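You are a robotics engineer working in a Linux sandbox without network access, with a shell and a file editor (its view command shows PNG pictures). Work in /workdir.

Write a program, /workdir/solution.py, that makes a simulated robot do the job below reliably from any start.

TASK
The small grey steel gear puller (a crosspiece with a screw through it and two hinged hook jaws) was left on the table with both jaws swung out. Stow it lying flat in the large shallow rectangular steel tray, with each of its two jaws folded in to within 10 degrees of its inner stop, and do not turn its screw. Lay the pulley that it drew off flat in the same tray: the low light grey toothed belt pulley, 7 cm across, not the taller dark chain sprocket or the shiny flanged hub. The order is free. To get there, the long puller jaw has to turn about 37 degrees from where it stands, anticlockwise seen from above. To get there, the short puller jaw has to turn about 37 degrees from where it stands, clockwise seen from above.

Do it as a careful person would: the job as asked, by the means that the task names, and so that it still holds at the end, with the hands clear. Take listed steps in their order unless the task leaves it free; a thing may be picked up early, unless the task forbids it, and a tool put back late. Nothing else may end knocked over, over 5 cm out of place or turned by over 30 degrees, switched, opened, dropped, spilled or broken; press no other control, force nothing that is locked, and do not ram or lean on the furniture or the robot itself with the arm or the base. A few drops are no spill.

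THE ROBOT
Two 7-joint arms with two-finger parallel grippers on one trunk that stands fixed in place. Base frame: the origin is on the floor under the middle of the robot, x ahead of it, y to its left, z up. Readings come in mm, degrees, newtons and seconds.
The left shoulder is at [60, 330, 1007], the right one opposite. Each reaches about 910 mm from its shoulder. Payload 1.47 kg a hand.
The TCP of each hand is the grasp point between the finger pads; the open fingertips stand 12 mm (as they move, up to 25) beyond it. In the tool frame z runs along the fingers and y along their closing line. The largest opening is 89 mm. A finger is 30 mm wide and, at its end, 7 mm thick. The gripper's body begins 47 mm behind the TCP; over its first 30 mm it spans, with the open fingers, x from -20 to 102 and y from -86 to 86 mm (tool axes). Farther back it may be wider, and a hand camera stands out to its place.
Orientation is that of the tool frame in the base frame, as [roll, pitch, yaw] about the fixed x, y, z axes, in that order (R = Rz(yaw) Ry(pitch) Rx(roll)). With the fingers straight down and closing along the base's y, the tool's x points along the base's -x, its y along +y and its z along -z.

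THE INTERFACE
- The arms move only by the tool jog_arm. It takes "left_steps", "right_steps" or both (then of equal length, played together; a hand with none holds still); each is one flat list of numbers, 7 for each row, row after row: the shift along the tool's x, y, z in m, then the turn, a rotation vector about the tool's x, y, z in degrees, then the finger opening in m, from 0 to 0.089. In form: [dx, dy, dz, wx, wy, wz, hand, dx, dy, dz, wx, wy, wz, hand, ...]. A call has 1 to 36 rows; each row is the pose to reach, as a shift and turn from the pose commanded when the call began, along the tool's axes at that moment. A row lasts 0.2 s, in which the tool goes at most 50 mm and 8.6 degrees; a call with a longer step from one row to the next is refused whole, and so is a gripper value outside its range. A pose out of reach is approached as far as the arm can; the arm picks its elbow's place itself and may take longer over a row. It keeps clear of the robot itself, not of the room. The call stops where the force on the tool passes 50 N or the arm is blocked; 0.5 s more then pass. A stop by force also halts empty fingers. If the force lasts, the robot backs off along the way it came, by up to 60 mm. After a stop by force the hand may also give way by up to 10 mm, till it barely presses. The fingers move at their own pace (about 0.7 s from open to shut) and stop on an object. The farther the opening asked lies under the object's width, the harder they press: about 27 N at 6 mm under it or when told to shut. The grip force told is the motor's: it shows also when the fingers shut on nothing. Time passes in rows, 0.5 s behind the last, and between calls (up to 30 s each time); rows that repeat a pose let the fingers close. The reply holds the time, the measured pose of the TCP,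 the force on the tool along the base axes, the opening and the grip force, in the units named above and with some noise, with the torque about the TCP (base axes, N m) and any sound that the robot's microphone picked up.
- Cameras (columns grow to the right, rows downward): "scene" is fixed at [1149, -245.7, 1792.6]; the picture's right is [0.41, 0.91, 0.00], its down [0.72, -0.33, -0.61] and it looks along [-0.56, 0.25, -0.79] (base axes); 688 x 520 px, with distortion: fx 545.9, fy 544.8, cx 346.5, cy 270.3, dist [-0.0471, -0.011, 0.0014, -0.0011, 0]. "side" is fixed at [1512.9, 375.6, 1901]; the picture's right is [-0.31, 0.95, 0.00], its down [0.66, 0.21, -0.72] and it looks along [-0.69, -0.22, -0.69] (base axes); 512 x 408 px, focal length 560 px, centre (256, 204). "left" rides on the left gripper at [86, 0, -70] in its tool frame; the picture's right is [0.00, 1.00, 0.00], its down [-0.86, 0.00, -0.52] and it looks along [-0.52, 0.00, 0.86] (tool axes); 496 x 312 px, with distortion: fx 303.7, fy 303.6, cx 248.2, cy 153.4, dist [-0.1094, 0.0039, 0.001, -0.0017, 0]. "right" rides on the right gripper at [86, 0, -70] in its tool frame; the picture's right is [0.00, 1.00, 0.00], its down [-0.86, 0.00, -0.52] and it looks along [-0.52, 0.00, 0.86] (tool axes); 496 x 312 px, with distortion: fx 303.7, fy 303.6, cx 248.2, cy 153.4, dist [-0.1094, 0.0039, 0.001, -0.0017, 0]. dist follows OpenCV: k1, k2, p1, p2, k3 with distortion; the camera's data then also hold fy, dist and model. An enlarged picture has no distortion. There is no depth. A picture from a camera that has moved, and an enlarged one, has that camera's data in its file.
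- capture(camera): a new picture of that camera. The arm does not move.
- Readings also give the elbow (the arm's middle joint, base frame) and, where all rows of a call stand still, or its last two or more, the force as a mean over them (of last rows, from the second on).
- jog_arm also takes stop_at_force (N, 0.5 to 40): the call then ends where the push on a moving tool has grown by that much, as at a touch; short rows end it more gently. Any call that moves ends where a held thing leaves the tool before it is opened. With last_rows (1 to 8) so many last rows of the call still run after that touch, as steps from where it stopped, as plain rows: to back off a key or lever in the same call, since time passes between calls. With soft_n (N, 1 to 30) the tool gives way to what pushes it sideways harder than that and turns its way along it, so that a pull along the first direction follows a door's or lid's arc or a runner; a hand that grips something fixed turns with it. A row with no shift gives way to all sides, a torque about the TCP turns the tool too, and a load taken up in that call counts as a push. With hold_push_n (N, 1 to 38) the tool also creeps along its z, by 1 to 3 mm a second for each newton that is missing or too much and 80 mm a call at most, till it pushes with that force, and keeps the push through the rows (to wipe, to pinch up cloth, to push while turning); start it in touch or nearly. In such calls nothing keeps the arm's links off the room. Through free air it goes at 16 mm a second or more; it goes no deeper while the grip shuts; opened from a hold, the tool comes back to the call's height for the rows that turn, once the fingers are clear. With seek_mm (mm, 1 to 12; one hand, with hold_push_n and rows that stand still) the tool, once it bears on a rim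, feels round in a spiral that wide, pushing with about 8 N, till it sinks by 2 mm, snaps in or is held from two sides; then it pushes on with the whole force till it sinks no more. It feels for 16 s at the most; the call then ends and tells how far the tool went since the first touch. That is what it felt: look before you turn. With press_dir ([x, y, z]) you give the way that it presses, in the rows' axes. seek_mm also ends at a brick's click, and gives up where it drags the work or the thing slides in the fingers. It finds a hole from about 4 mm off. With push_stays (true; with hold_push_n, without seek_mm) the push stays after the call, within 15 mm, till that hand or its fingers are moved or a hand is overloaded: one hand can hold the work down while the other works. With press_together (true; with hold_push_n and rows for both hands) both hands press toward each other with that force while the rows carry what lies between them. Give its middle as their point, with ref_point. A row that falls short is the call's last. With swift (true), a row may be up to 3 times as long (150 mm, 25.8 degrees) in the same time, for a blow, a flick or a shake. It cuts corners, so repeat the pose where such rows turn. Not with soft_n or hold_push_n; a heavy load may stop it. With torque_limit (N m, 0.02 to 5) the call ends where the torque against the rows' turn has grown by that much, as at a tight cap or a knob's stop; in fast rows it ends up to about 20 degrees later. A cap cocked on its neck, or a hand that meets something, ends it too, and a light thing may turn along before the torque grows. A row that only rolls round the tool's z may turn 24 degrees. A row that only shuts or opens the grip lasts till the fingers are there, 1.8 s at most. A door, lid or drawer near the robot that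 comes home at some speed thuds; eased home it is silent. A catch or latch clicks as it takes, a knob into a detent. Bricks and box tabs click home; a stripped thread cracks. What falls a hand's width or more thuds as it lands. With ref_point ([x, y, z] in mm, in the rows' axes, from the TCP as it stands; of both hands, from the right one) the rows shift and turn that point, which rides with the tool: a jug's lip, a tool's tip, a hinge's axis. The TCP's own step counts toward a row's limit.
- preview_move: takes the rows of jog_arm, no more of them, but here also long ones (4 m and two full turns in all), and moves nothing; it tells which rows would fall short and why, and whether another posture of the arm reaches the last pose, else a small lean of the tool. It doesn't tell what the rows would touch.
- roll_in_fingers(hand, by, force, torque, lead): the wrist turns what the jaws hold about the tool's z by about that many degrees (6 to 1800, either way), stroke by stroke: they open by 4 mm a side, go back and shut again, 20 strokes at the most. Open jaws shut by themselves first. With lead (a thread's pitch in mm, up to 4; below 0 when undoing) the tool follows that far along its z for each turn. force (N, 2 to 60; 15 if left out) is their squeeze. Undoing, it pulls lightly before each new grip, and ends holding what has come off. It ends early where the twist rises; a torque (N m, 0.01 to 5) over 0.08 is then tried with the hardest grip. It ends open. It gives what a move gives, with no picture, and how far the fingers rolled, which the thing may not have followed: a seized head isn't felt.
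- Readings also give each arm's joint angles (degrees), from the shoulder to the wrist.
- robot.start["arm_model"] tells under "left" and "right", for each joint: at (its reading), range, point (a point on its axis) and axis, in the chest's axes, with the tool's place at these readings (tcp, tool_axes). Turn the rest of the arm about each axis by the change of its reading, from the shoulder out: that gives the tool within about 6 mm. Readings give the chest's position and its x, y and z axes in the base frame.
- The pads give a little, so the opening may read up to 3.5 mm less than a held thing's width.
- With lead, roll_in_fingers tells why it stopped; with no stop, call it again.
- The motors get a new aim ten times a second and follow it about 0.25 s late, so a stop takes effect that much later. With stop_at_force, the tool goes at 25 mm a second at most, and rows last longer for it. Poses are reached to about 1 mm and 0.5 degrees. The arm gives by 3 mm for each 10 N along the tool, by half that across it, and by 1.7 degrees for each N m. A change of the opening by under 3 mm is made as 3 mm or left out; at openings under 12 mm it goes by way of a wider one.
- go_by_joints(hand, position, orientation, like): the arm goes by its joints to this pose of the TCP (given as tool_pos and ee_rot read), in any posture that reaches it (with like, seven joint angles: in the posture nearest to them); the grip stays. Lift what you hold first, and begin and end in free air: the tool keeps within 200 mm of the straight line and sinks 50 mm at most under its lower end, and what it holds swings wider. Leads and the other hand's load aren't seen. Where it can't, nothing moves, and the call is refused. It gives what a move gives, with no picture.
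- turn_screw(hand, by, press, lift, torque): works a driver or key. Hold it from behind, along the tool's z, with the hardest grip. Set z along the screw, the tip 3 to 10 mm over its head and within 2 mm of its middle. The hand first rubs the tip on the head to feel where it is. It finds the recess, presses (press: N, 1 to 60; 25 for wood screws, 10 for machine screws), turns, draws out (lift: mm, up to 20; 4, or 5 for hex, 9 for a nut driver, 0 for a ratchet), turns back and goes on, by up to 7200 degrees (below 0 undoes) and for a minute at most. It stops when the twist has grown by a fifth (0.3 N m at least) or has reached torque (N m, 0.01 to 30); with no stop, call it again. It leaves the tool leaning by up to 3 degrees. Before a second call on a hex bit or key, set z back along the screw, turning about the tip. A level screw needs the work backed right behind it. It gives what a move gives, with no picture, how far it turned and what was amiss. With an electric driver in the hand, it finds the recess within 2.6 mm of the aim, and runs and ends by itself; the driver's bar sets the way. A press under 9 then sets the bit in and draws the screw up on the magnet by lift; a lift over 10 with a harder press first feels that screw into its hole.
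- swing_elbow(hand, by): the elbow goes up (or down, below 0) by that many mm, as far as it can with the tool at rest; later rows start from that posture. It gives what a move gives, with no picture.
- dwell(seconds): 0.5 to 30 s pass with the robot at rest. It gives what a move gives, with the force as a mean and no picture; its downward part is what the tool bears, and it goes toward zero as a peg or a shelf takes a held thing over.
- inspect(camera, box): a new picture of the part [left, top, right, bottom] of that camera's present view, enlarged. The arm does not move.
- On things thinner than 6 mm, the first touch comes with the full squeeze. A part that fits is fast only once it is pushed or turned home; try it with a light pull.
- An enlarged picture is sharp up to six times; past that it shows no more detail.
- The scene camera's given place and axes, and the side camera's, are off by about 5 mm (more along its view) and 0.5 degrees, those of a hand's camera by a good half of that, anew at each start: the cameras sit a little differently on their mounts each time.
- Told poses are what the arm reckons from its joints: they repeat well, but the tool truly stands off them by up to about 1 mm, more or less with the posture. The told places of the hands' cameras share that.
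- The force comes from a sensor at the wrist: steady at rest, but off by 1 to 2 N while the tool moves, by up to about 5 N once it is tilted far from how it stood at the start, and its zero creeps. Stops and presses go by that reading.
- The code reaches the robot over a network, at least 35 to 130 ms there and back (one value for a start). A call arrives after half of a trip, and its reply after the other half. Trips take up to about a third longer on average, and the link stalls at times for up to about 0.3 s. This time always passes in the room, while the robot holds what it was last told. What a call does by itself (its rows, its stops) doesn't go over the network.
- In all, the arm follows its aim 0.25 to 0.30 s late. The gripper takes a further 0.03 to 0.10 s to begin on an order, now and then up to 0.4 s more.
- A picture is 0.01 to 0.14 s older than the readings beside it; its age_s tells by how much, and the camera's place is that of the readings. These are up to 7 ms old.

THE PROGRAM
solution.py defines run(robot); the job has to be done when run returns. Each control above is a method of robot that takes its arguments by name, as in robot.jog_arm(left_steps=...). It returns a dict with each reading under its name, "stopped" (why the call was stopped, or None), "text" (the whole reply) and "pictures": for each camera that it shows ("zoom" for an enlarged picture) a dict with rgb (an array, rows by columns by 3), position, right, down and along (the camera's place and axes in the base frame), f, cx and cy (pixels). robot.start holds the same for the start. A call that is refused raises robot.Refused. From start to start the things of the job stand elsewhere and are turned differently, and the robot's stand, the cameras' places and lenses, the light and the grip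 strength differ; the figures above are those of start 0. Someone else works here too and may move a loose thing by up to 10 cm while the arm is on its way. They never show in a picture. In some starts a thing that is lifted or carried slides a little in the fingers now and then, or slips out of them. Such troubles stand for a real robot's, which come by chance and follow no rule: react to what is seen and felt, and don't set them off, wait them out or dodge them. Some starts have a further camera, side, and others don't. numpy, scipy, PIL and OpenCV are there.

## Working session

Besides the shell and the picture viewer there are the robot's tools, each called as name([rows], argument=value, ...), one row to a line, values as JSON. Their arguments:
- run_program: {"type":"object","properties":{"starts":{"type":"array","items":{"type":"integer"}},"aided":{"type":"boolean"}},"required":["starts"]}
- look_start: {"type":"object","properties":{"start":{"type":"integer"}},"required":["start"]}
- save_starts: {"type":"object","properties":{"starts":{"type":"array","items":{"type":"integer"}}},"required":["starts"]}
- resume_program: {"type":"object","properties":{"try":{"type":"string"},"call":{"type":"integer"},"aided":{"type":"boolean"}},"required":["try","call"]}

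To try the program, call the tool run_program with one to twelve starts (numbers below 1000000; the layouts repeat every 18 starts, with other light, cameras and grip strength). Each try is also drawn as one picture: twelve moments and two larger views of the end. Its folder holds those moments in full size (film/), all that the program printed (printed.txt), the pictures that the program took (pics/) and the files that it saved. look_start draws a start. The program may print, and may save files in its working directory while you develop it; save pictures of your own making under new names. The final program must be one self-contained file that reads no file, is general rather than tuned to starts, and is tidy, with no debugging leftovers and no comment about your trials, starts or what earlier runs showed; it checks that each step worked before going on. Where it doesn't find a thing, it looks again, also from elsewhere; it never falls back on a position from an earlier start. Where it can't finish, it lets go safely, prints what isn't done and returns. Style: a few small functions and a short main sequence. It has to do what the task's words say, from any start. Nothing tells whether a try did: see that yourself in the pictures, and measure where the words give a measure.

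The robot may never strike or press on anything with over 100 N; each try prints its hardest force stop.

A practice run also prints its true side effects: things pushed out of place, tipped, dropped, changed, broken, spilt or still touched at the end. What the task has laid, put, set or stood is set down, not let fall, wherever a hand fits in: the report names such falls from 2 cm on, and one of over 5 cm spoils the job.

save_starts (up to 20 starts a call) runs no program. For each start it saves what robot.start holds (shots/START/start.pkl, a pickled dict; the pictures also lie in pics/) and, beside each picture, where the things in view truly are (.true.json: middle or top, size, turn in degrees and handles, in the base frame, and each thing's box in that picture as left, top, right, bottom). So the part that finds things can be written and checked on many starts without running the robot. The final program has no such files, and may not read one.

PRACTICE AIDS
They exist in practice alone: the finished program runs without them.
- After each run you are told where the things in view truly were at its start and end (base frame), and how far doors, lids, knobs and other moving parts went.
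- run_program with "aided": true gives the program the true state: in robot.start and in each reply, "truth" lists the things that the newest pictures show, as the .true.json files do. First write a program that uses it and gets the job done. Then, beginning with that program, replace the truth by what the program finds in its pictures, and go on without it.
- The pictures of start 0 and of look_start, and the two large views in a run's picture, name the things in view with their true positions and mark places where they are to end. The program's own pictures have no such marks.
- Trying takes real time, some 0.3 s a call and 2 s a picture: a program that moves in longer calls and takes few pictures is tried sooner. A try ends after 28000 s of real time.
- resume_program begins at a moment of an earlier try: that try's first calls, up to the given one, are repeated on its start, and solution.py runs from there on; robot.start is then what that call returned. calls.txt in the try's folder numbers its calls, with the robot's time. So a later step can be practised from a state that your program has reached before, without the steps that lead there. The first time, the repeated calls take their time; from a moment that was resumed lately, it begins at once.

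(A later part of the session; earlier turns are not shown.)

```bash
cd /workdir && cat dev/main.py
```

```text
"""Stow the gear puller, with its jaws folded in, and the toothed pulley in the steel tray.

The hand cameras survey the bench from above. Stereo gives a height map of what stands on it, and
the three things of the job are found by their outlines. A thing that no single arm can both take
and bring to the tray is passed on by way of a free spot of the bench.

Lengths are in mm and angles in degrees. Places on the bench are complex numbers x + iy in the base
frame, and heights are counted from the bench top.
"""
from collections import namedtuple
from itertools import product

import cv2
import numpy as np
from scipy import fft, ndimage
from scipy.optimize import least_squares, minimize
from scipy.spatial.transform import Rotation

BENCH_TOP = 860.0
TRAY_FLOOR = 4.0
OPEN = 89.0
CAMERA = np.array([86.0, 0.0, -70.0])   # in the tool frame
CAMERA_LEAN = 31.0                      # the lean of the hand at which its camera looks straight down
WRIST_BACK, WRIST_OFFSET = 247.0, 76.0  # the wrist's centre, behind the TCP and off the tool's axis
ARM_LENGTH = 641.0                      # from shoulder to wrist, a little short of stretched
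JAW_STOP, JAW_SPLAYED, JAW_WIDEST = -4.0, 35.0, 45.0
MAP_CORNER, MAP_SHAPE, MAP_CELL = complex(-100, -1100), (1100, 640), 2.0
MAP_LEVELS = np.arange(0.0, 172.0, 4.0)
LEAST_OBSTACLE = 12.0                   # lower bumps of the height map can't be told from noise


class Trouble(Exception):
    """A step did not work out."""


# ---------------------------------------------------------------- geometry

def turn(degrees):
    return np.exp(1j * np.radians(degrees))


def wrap(degrees):
    return (degrees + 180) % 360 - 180


def rot(axis, degrees):
    return Rotation.from_euler(axis, degrees, degrees=True).as_matrix()


def xyz(place, height):
    return np.stack(np.broadcast_arrays(np.real(place), np.imag(place), BENCH_TOP + height), -1)


def flat(point):
    return point[..., 0] + 1j * point[..., 1]


def lattice(xs, ys):
    return np.asarray(xs)[None, :] + 1j * np.asarray(ys)[:, None]


def edge(corners, height, dark=0.0, step=1.5):
    """Outline rows (place, outward normal, height, dark) along corners that run anticlockwise.

    dark, from 0 to 1, tells how surely the inside is the darker side."""
    corners = [complex(*corner) for corner in corners]
    rows = []
    for a, b in zip(corners, corners[1:]):
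        count = max(1, round(abs(b - a) / step))
        rows += [(a + (b - a) * k / count, -1j * (b - a) / abs(b - a), height, dark) for k in range(count)]
    return np.array(rows)


def ring(centre, radius, height, dark=0.0, step=1.5):
    normals = turn(np.linspace(0, 360, int(2 * np.pi * radius / step), endpoint=False))
    return np.array([(centre + radius * normal, normal, height, dark) for normal in normals])


def rectangle(x0, x1, y0, y1):
    return [(x0, y0), (x1, y0), (x1, y1), (x0, y1), (x0, y0)]


# ---------------------------------------------------------------- the hand

def hand_axes(heading, lean=0.0, roll=0.0):
    """Tool axes with the camera on the side of heading and the fingers pointing that way by lean."""
    return rot('z', heading) @ np.diag([1.0, -1.0, -1.0]) @ rot('x', roll) @ rot('y', lean)


def fingertip(opening):
    """How far the fingertips stand beyond the TCP; their links swing them forward as they shut."""
    return np.sqrt(55.0 ** 2 - (opening / 2 - 9) ** 2) - 30


def hand_points(opening):
    """Points on the fingers, knuckles, body, camera and wrist, in the tool frame."""
    y, z = opening / 2, fingertip(opening)
    finger = [(16, y, y + 7, z), (8, y + 7, y + 14, z - 8), (16, y, y + 7, z - 20), (8, y + 7, y + 14, z - 25),
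              (15, y, y + 19, z - 42), (8, y + 19, y + 33, z - 56), (8, y + 33, y + 46, z - 74)]
    slabs = [(-x, x, side * y0, side * y1, level) for x, y0, y1, level in finger for side in (-1, 1)]
    slabs += [(-25, 25, -52, 52, -47), (-28, 28, -52, 52, -75), (-31, 31, -52, 52, -100), (-34, 34, -50, 50, -125),
              (-38, 38, -48, 48, -150), (-56, -32, -16, 16, -80), (-56, -32, -16, 16, -118),
              (76, 110, -13, 13, -65), (36, 110, -13, 13, -95)]
    rows = np.vstack([edge(rectangle(*slab[:4]), slab[4], step=9) for slab in slabs] + [ring(0, 130, -195, step=20)])
    return np.column_stack([rows[:, 0].real, rows[:, 0].imag, rows[:, 2].real])


Grip = namedtuple('Grip', 'heading lean roll place height opening')  # in the frame of the thing


def make_grip(heading, lean, roll, tips, width, opening, gap=3.0):
    """The grip whose fingertips, shut to width, have their middle at tips and end gap above the ground."""
    axes = hand_axes(heading, lean, roll)
    ahead = axes[:, 2] * fingertip(width)
    lowest_corner = ahead[2] - 15 * abs(axes[2, 0]) - (opening / 2 + 7) * abs(axes[2, 1])
    return Grip(heading, lean, roll, tips - flat(ahead), gap - lowest_corner, opening)


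# ---------------------------------------------------------------- the things of the job

class Thing:
    """What is known of a thing: its shape in its own frame, and where it was last seen."""
    is_round = False
    cell = 1.5
    view_height = 300.0

    def __init__(self):
        self.place, self.yaw, self.base = None, 0.0, 0.0

    def border(self):
        return edge(self.footprint, 0, step=8)[:, 0]

    def on_bench(self, own):
        return self.place + own * turn(self.yaw)


class Tray(Thing):
    name, height, cell, view_height, least_score = 'tray', 20.0, 3.0, 380.0, 0.55
    yaws = np.arange(-90, 90, 1.5)
    footprint = rectangle(-110, 110, -150, 150)
    floor = rectangle(-97, 97, -137, 137)
    outline = np.vstack([edge(side, 18, step=3) for side in ([(109, -135), (109, 135)], [(95, 149), (-95, 149)],
                                                             [(-109, 135), (-109, -135)], [(-95, -149), (95, -149)])])

    def holds(self, places):
        own = (places - self.place) / turn(self.yaw)
        return (abs(own.real) < 100) & (abs(own.imag) < 140)


class Pulley(Thing):
    name, height, width, is_round, least_score = 'pulley', 26.0, 71.0, True, 0.55
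    yaws = [0.0]
    footprint = [(corner.real, corner.imag) for corner in 36 * turn(np.arange(0, 361, 20))]
    outline = np.vstack([ring(0, 35.5, 23), ring(0, 17, 24, 0.6, 1.2)])
    grips = [make_grip(0, lean, 0, 16 * np.sin(np.radians(lean)), 71, 83) for lean in (-20, -10, 0, 8, 15, 22, 30, 38)]


class Puller(Thing):
    """Its x runs along the screw towards the jaws. It is gripped by the block behind its crosspiece."""
    name, height, width, least_score = 'puller', 20.0, 41.0, 0.5
    yaws = np.arange(-180, 180, 3.0)
    footprint = [(-77, -12), (-18, -22), (5, -37), (60, -47), (69, 35), (7, 37), (-17, 22), (-77, 12), (-77, -12)]
    outline = np.vstack([
        edge([(5.3, -22), (5, -37), (18, -37), (18, 36), (7.7, 37), (7, 23)], 15),            # crosspiece
        edge([(5.3, -19), (6, 0)], 15, 0.6), edge([(6.3, 10), (6.8, 21)], 15, 0.6),
        ring(10.4 - 32j, 4.5, 16), ring(11.7 + 30.6j, 4.5, 16), ring(10 + 5.2j, 4.3, 20, 0.6),
        edge([(5.8, 21.8), (-16.8, 21.2), (-17.7, -19.2), (-3.5, -19.4)], 14, 0.6),           # block
        edge([(-3.5, -21.2), (5, -21)], 10, 0.6),
        edge([(-16.5, 15), (-5.3, 15), (-5.8, 4), (-16.5, 4)], 16, 0.6),
        edge([(-19, 3), (-60, 3)], 8, 0.6), edge([(-60, -3.4), (-19, -3.4)], 8, 0.6),         # screw
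        edge([(-62, 6.5), (-76.5, 6.5), (-76.5, -7), (-62, -7)], 8, 0.6)])
    # Pivot, sense of opening, and outline when splayed, of the long jaw and of the short one.
    jaw_shapes = [(10.4 - 32j, -1, edge([(24.5, -40), (48, -44), (59.5, -46.3), (62, -42), (51, -41), (50, -37),
                                         (27, -27)], 10, 0.6)),
                  (11.7 + 30.6j, 1, edge([(29, 21), (38, 23), (57, 29.5), (68.6, 30), (66, 35.2), (30, 35.3),
                                          (22, 34)], 10, 0.6))]
    grips = [make_grip(heading, sense * lean, roll, -12.5 - 0.25 * lean + 1j, 41, 56, 2.5)
             for (heading, sense), lean, roll in product([(0, -1), (180, 1)], (0, 10, 20), (0, -5, 5, -10, 10, -16, 16))]

    def __init__(self):
        super().__init__()
        self.jaws = [JAW_SPLAYED, JAW_SPLAYED]

    def jaw_outline(self, index, angle):
        pivot, sense, rows = self.jaw_shapes[index]
        swing = turn(sense * (angle - JAW_SPLAYED))
        return np.column_stack([pivot + (rows[:, 0] - pivot) * swing, rows[:, 1] * swing, rows[:, 2:]])

    def is_folded(self):
        return max(self.jaws) < JAW_STOP + 6.5


FOLD_GRIPS = [make_grip(heading, 0, 0, 57 - 5j, OPEN, OPEN, 2.0) for heading in (-5, 175)]


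# ---------------------------------------------------------------- pictures

class View:
    """A picture of a hand camera. mount is the camera's correction, which all its pictures share."""

    def __init__(self, picture, arm):
        grey = cv2.GaussianBlur(picture['rgb'].astype(np.float32).mean(2), (0, 0), 0.7)
        self.grey = np.clip(97 * np.log1p(grey / 20), 0, 255).astype(np.uint8)
        self.picture, self.mount = picture, arm.mount
        self.told_axes = np.array([picture['right'], picture['down'], picture['along']]).T
        self.clear = np.full(grey.shape, 255, np.uint8)
        for part in arm.parts_in_view():
            cv2.fillConvexPoly(self.clear, cv2.convexHull(self.pixels(part).astype(np.int32)), 0)

    def pose(self, mount=None):
        mount = self.mount if mount is None else mount
        return (self.picture['position'] + self.told_axes @ mount[:3],
                self.told_axes @ Rotation.from_rotvec(mount[3:], degrees=True).as_matrix())

    @property
    def place(self):
        return flat(self.pose()[0])

    @property
    def height(self):
        return self.pose()[0][2] - BENCH_TOP

    def rays(self, points):
        position, axes = self.pose()
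        return (points - position) @ axes

    def on_bench(self, rays, mount):
        position, axes = self.pose(mount)
        rays = rays @ axes.T
        return flat(position + rays * (BENCH_TOP - position[2]) / rays[:, 2:])

    def pixels(self, points):
        lens, rays = self.picture, self.rays(points)
        x, y = (np.clip(rays[..., k] / np.maximum(rays[..., 2], 1), -1.15, 1.15) for k in (0, 1))
        k1, k2, p1, p2, k3 = lens.get('dist', np.zeros(5))
        r2 = x * x + y * y
        gain = 1 + r2 * (k1 + r2 * (k2 + r2 * k3))
        u = lens['cx'] + lens['f'] * (x * gain + 2 * p1 * x * y + p2 * (r2 + 2 * x * x))
        v = lens['cy'] + lens.get('fy', lens['f']) * (y * gain + p1 * (r2 + 2 * y * y) + 2 * p2 * x * y)
        return np.stack([u, v], -1).astype(np.float32) - 0.5

    def plan(self, places, height):
        """The picture laid onto a level grid of places, and where that grid is in sight."""
        pixels = self.pixels(xyz(places, height))
        return (cv2.remap(self.grey, pixels, None, cv2.INTER_LINEAR),
                cv2.remap(self.clear, pixels, None, cv2.INTER_LINEAR) == 255)

    def slopes(self, places, height, blur):
        """Directions towards the brighter side on such a grid: of length 1 at clear edges, else shorter."""
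        grey, seen = self.plan(places, height)
        grey = cv2.GaussianBlur(grey.astype(np.float32), (0, 0), blur)
        slope = (cv2.Sobel(grey, -1, 1, 0) + 1j * cv2.Sobel(grey, -1, 0, 1)) / 8
        seen = cv2.erode(seen.astype(np.uint8), np.ones((7, 7)))
        return (slope / np.hypot(abs(slope), 2) * seen).astype(np.complex64), seen


def common_marks(a, b):
    """The rays, in each of two views, to marks on the bench top that both show."""
    places = (a.place + b.place) / 2 + lattice(np.arange(-260, 260), np.arange(-260, 260))
    (grey_a, seen_a), (grey_b, seen_b) = a.plan(places, 0), b.plan(places, 0)
    fine = [np.clip(128 + 2 * (grey - cv2.GaussianBlur(grey.astype(np.float32), (0, 0), 6)), 0, 255).astype(np.uint8)
            for grey in (grey_a, grey_b)]
    both = cv2.erode((seen_a & seen_b).astype(np.uint8), np.ones((41, 41)), borderValue=0)
    marks = cv2.goodFeaturesToTrack(fine[0], 120, 0.002, 12, mask=both, blockSize=9)
    pairs = []
    if marks is not None:
        found, good, _ = cv2.calcOpticalFlowPyrLK(*fine, marks, None, winSize=(19, 19), maxLevel=1)
        near = (good[:, 0] > 0) & (np.linalg.norm(found - marks, axis=2)[:, 0] < 12)
        for pair in np.hstack([marks, found])[near]:
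            patches = [cv2.getRectSubPix(grey, (19, 19), spot.tolist()) for grey, spot in zip(fine, pair)]
            if cv2.matchTemplate(*patches, cv2.TM_CCOEFF_NORMED)[0, 0] > 0.8:
                pairs.append(places[0, 0] + flat(pair))
    pairs = xyz(np.reshape(pairs, (-1, 2)), 0)
    return a.rays(pairs[:, 0]), b.rays(pairs[:, 1])


def fit_mount(marks):
    """The shift and turn of a camera on its mount that make all views agree on the bench's marks."""
    def misfit(mount):
        gaps = np.concatenate([a.on_bench(rays_a, mount) - b.on_bench(rays_b, mount) for a, b, rays_a, rays_b in marks])
        return np.concatenate([gaps.real, gaps.imag, np.tile(mount / [100, 100, 100, 10, 10, 10], 10)])

    mount = np.zeros(6)
    if sum(len(rays) for _, _, rays, _ in marks) >= 60:
        for scale, loss in ((2.0, 'cauchy'), (0.8, 'arctan'), (0.4, 'arctan')):
            mount = least_squares(misfit, mount, loss=loss, f_scale=scale).x
    return mount


def stereo(a, b, cell=1.5):
    """Heights at which the rays of view a, to a grid of places on the bench top, meet something."""
    base, top = abs(b.place - a.place), MAP_LEVELS[-1]
< truncated lines 306-565 >
...oom:
    """The level distance to the nearest obstacle, from any point over the bench."""

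    def __init__(self, heights):
        self.gaps = np.array([np.minimum(MAP_CELL * cv2.distanceTransform(
            (heights < max(level, LEAST_OBSTACLE)).astype(np.uint8), cv2.DIST_L2, 5), 255).astype(np.uint8)
            for level in (*MAP_LEVELS, np.inf)])

    def gap(self, places, heights=0.0):
        levels = np.clip(np.asarray(heights) / 4 - 0.5, 0, len(MAP_LEVELS)).astype(int)
        return self.gaps[(levels, *map_cells(places))].astype(float)


# ---------------------------------------------------------------- looking around

class Workplace:
    """The arms and all that they have seen."""

    def __init__(self, robot):
        self.arms = [Arm(robot, 'right'), Arm(robot, 'left')]
        self.tray, self.puller, self.pulley = self.things = Tray(), Puller(), Pulley()
        self.clutter, self.bench = np.zeros(MAP_SHAPE, np.float32), np.zeros(MAP_SHAPE, bool)

    def heights(self, without=None):
        """The clutter as surveyed, with the things of the job where they were last seen."""
        heights = self.clutter.copy()
        for thing in self.things:
            if thing is not without and thing.place is not None:
                patch = map_patch(thing.on_bench(thing.border()))
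                if thing is self.tray:
                    patch &= ~map_patch(thing.on_bench(flat(np.array(thing.floor))))
                heights[patch] = np.maximum(heights[patch], thing.base + thing.height + 2)
        return heights

    def travel(self, arm, position, angles):
        """Bring a hand to a pose: up, across above all that is in the way, and down."""
        way = map_patch([flat(arm.position), flat(position)], 125)
        level = max(arm.position[2], position[2], BENCH_TOP + self.heights(arm.load)[way].max() + 55)
        if level > arm.position[2] + 5:
            arm.move(np.append(arm.position[:2], level))
        arm.move(np.append(position[:2], level), angles)
        if level > position[2] + 1:
            arm.move(position)

    def rest(self, but=None):
        for arm in self.arms:
            if arm is not but and np.linalg.norm(arm.position - arm.rest_pose()[0]) > 15:
                self.travel(arm, *arm.rest_pose())


def sweep(work, arm, heights):
    """Take pictures on a fan around an arm's shoulder, outward as far as the bench goes, and map them."""
    work.rest(but=arm)
    views, rings = [], [(470, 22), (600, CAMERA_LEAN), (730, CAMERA_LEAN)]
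    for fan in ([-26, -13, 0], [12], [24], [36], [48], [60]):
        stations = []
        for angle in fan:
            stations += [(flat(arm.shoulder) + radius * turn(arm.outward * angle), lean, 0) for radius, lean in rings]
            rings.reverse()
        if views:
            bench = heights.bench()
            stations = [station for station in stations if bench[map_cells(station[0])]]
        else:
            stations[3:3] = [(flat(arm.shoulder) + radius * turn(-20 * arm.outward), CAMERA_LEAN, swivel)
                             for radius, swivel in ((640, 55), (550, -55))]
        pairs = []
        for place, lean, swivel in stations:
            work.travel(arm, *arm.viewpoint(place, 380, lean, swivel))
            view = arm.snap()
            pairs += [(view, other) for other in views if 80 < abs(view.place - other.place) < 170]
            views.append(view)
        if not pairs:
            break
        arm.marks += [(a, b, *common_marks(a, b)) for a, b in pairs]
        arm.mount[:] = fit_mount(arm.marks)
        for a, b in pairs:
            heights.add(a, b)
            heights.add(b, a)
    return views


def look_for(work, thing, near):
    """Look at a place from two sides with the nearer hand; tell whether the thing is there or close by."""
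    arm = min(work.arms, key=lambda arm: (arm.load is None, abs(near - flat(arm.shoulder))))
    work.rest(but=arm)
    distance, outward = abs(near - flat(arm.shoulder)), turn(arm.bearing(near))
    radius = np.clip(distance - 20, 460, 770)
    lean = CAMERA_LEAN + np.clip(np.degrees(np.arctan2(distance - 20 - radius, thing.view_height)), -30, 20)
    views = []
    for aside in (-45j, 45j):
        work.travel(arm, *arm.viewpoint(flat(arm.shoulder) + (radius + aside) * outward, thing.view_height, lean))
        views.append(arm.snap())
    best = sightings(views, thing, 3)[0]
    if best.score < thing.least_score:
        return False
    thing.place, thing.yaw, thing.base = best[1:]
    if thing is work.puller:
        thing.jaws = measure_jaws(views, thing)
    in_tray = thing is not work.tray and work.tray.place is not None and work.tray.holds(thing.place)
    ground = TRAY_FLOOR if in_tray else 0.0
    if thing is work.tray or thing.base < ground + 7:
        thing.base = ground
    return True


def survey(work):
    """Map the bench afresh and find the things of the job on it."""
    heights = HeightMap()
    views = [view for arm in work.arms for view in sweep(work, arm, heights)]
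    work.clutter, work.bench = heights.heights(), heights.bench()
    for thing in work.things:
        thing.place = None
        for fit in sightings(views, thing, 6)[:3]:
            if look_for(work, thing, fit.place):
                for border in (fit.place + thing.border() * turn(fit.yaw), thing.on_bench(thing.border())):
                    work.clutter[map_patch(border, 12) & (work.clutter <= thing.base + thing.height + 10)] = 0
                    if thing is work.tray:
                        work.clutter[map_patch(border, 4)] = 0
                break


# ---------------------------------------------------------------- planning

Plan = namedtuple('Plan', 'cost arm grip yaw spot spot_yaw to_tray')
YAWS = np.arange(-180.0, 180.0, 10.0)


def squeeze_cost(gap):
    return np.where(gap < 2, np.inf, 60 / np.clip(gap, 2, 30))


def grip_pose(grip, place, yaw, base):
    return xyz(place + grip.place * turn(yaw), base + grip.height), (yaw + grip.heading, grip.lean, grip.roll)


def grip_costs(arm, room, grip, places, yaws, base):
    """How awkward a grip is on a thing at each yaw (rows) and place (columns); infinite where it can't be."""
    points = hand_points(grip.opening) @ hand_axes(grip.heading, grip.lean, grip.roll).T
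    costs = np.full((len(yaws), len(places)), np.inf)
    for row, yaw in zip(costs, yaws):
        positions, angles = grip_pose(grip, places, yaw, base)
        stretch = arm.stretch(positions + [0, 0, 15], hand_axes(*angles))
        twist = abs(wrap(angles[0] - arm.bearing(flat(positions))))
        able = (stretch < ARM_LENGTH) & (stretch > 200) & (twist < 150)
        gaps = room.gap(flat(positions[able])[:, None] + flat(points) * turn(yaw), base + grip.height + points[:, 2])
        row[able] = squeeze_cost(gaps.min(1)) + 0.15 * np.maximum(stretch[able] - 620, 0) + (twist[able] / 110) ** 2
    return costs + 0.08 * abs(grip.lean) + 0.6 * abs(grip.roll)


def lying_costs(room, thing, places):
    """How tight it is for a thing to lie at each yaw and place."""
    points = np.concatenate([thing.border(), thing.border() / 2, [0]])
    return np.array([2 * squeeze_cost(room.gap(places[:, None] + points * turn(yaw)).min(1) - 4) for yaw in YAWS])


def tray_spots(work, room, thing, arm):
    """Places in the tray and the cost of the thing's lying there: the puller towards one end, the pulley the other."""
    tray = work.tray
    places = tray.on_bench(lattice(np.arange(-60, 61, 10), np.arange(-100, 101, 10)).ravel())
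    ends = sorted(tray.on_bench(np.array([-100j, 100j])), key=lambda end: abs(end - flat(arm.shoulder)))
    costs = lying_costs(room, thing, places) + 0.03 * abs(places - ends[thing is work.pulley])
    if thing is work.puller:
        costs += np.min([grip_costs(arm, room, grip, places, YAWS, TRAY_FLOOR) for grip in FOLD_GRIPS], 0)
    return places, costs


def bench_spots(work, room, thing):
    """Free places of the bench top between the arms, and the cost of the thing's lying there."""
    places = lattice(np.arange(250, 900, 12), np.arange(-450, 450, 12)).ravel()
    inland = MAP_CELL * cv2.distanceTransform(work.bench.astype(np.uint8), cv2.DIST_L2, 5)[map_cells(places)]
    shared = np.all([abs(places - flat(arm.shoulder)) < 830 for arm in work.arms], 0)
    free = shared & (inland > 45) & (room.gap(places) > 35) & ~work.tray.holds(places)
    return places[free], lying_costs(room, thing, places[free]) + 0.05 * np.maximum(100 - inland[free], 0)


def cheapest(costs, places):
    if not costs.size:
        return np.inf, None, None
    row, column = np.unravel_index(costs.argmin(), costs.shape)
    return costs[row, column], places[column], YAWS[row]


def plan_move(work, thing):
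    """The best next move of a thing: into the tray, or to a spot from which another grip takes it there."""
    room = Room(work.heights(without=thing))
    yaws = np.arange(-180.0, 180.0, 4.0) if thing.is_round else [thing.yaw]
    spots, lying = bench_spots(work, room, thing)
    plans, halfway, onward = [], [], np.full(lying.shape, np.inf)
    for arm in work.arms:
        goals, stowed = tray_spots(work, room, thing, arm)
        for grip in thing.grips:
            taking = grip_costs(arm, room, grip, np.array([thing.place]), yaws, thing.base)[:, 0]
            yaw = yaws[taking.argmin()]
            stowing, *goal = cheapest(stowed + grip_costs(arm, room, grip, goals, YAWS, TRAY_FLOOR), goals)
            plans.append(Plan(taking.min() + stowing, arm, grip, yaw, *goal, True))
            at_spots = grip_costs(arm, room, grip, spots, YAWS, 0.0)
            halfway.append((taking.min() + at_spots, arm, grip, yaw))
            onward = np.minimum(onward, (at_spots.min(0) if thing.is_round else at_spots) + stowing)
    for costs, arm, grip, yaw in halfway:
        cost, *spot = cheapest(costs + lying + onward, spots)
        plans.append(Plan(cost, arm, grip, yaw, *spot, False))
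    return min(plans, key=lambda plan: plan.cost)


# ---------------------------------------------------------------- handling

def above(position, height):
    return position + [0, 0, height]


def reach_down(work, arm, thing, grip, yaw):
    """Bring the open fingers down around a thing, after a last look at it from close by."""
    work.rest(but=arm)
    position, angles = grip_pose(grip, thing.place, yaw, thing.base)
    arm.opening = OPEN
    work.travel(arm, above(position, 90), angles)
    fit = refine([arm.snap()], thing, thing.place, thing.yaw)
    if fit.score < 0.8 * thing.least_score or abs(fit.place - thing.place) > 6:
        raise Trouble(f'the {thing.name} is no longer where it was')
    position, angles = grip_pose(grip, fit.place, yaw + fit.yaw - thing.yaw, thing.base)
    arm.opening = grip.opening
    arm.move(above(position, 40), angles, touch=12)
    if arm.move(position, touch=7) and arm.position[2] > position[2] + 4:
        raise Trouble(f'the hand met something on its way down to the {thing.name}')
    return position


def pick_up(work, thing, plan):
    arm = plan.arm
    position = reach_down(work, arm, thing, plan.grip, plan.yaw)
    arm.set_fingers(thing.width + 2)
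    arm.set_fingers(0)
    if abs(arm.width - thing.width + 1) > 6:
        arm.set_fingers(plan.grip.opening)
        raise Trouble(f'the fingers did not close on the {thing.name} as they should')
    arm.load = thing
    arm.move(above(position, 12))


def tray_has_stayed(work, arm):
    tray = work.tray
    fit = refine([arm.snap()], tray, tray.place, tray.yaw)
    return fit.score > 0.4 and abs(fit.place - tray.place) < 12


def set_down(work, thing, plan):
    """Carry the thing to its spot, lower it until it rests there, and let go."""
    arm, grip, spot, yaw = plan.arm, plan.grip, plan.spot, plan.spot_yaw
    base = TRAY_FLOOR if plan.to_tray else 0.0
    position, angles = grip_pose(grip, spot, yaw, base)
    work.travel(arm, above(position, 90), angles)
    if plan.to_tray:
        tray_has_stayed(work, arm)
    arm.move(above(position, 45))
    if not arm.move(above(position, -8), touch=6):
        raise Trouble(f'the {thing.name} found nothing to rest on')
    arm.load = None
    thing.place, thing.yaw, thing.base = spot, yaw, base
    arm.set_fingers(grip.opening)
    arm.move(above(arm.position, 50))
    arm.opening = OPEN


def fold_jaws(work):
    """Close the fingers over the ends of both jaws, with the fingertips just above the tray's floor."""
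    puller = work.puller
    room = Room(work.heights(without=puller))
    cost, arm, grip = min(((grip_costs(arm, room, grip, np.array([puller.place]), [puller.yaw], puller.base)[0, 0], arm, grip)
                           for arm in work.arms for grip in FOLD_GRIPS), key=lambda choice: choice[0])
    position = reach_down(work, arm, puller, grip, puller.yaw)
    for openings in np.arange(85.0, 13.0, -4.0).reshape(-1, 2):
        arm.play([arm.row(above(position, fingertip(max(opening - 4, 18)) - fingertip(OPEN)), arm.axes, opening)
                  for opening in openings])
    arm.set_fingers(35)
    arm.move(above(arm.position, 50))
    arm.opening = OPEN


# ---------------------------------------------------------------- the job

def is_stowed(work, thing):
    return (work.tray.place is not None and thing.place is not None and thing.base == TRAY_FLOOR
            and work.tray.holds(thing.on_bench(thing.border())).all())


def still_to_do(work):
    jobs = [f'the {thing.name} is not in the tray' for thing in (work.puller, work.pulley) if not is_stowed(work, thing)]
    return jobs + ([] if work.puller.is_folded() else ["the puller's jaws are not folded in"])


def look_again(work, things):
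    if not all(thing.place is not None and look_for(work, thing, thing.place) for thing in things):
        survey(work)
    for thing in work.things:
        if thing.place is None:
            raise Trouble(f'the {thing.name} was not found')


def next_step(work):
    """Do the next step of the job, and tell which things it may have moved."""
    if is_stowed(work, work.puller) and not work.puller.is_folded():
        fold_jaws(work)
        return [work.puller]
    for thing in (work.puller, work.pulley):
        if not is_stowed(work, thing):
            plan = plan_move(work, thing)
            if np.isfinite(plan.cost):
                pick_up(work, thing, plan)
                set_down(work, thing, plan)
                return [thing]
    raise Trouble('there is no clear way to the tray')


def run(robot):
    work = Workplace(robot)
    unsure = work.things
    for _ in range(12):
        try:
            look_again(work, unsure)
            if still_to_do(work):
                unsure = next_step(work)
            elif unsure is work.things:
                break
            else:
                unsure = work.things
        except (Trouble, robot.Refused) as trouble:
            print('Looking again:', trouble)
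            unsure = work.things
    work.rest()
    for job in still_to_do(work):
        print('Not done:', job)
```

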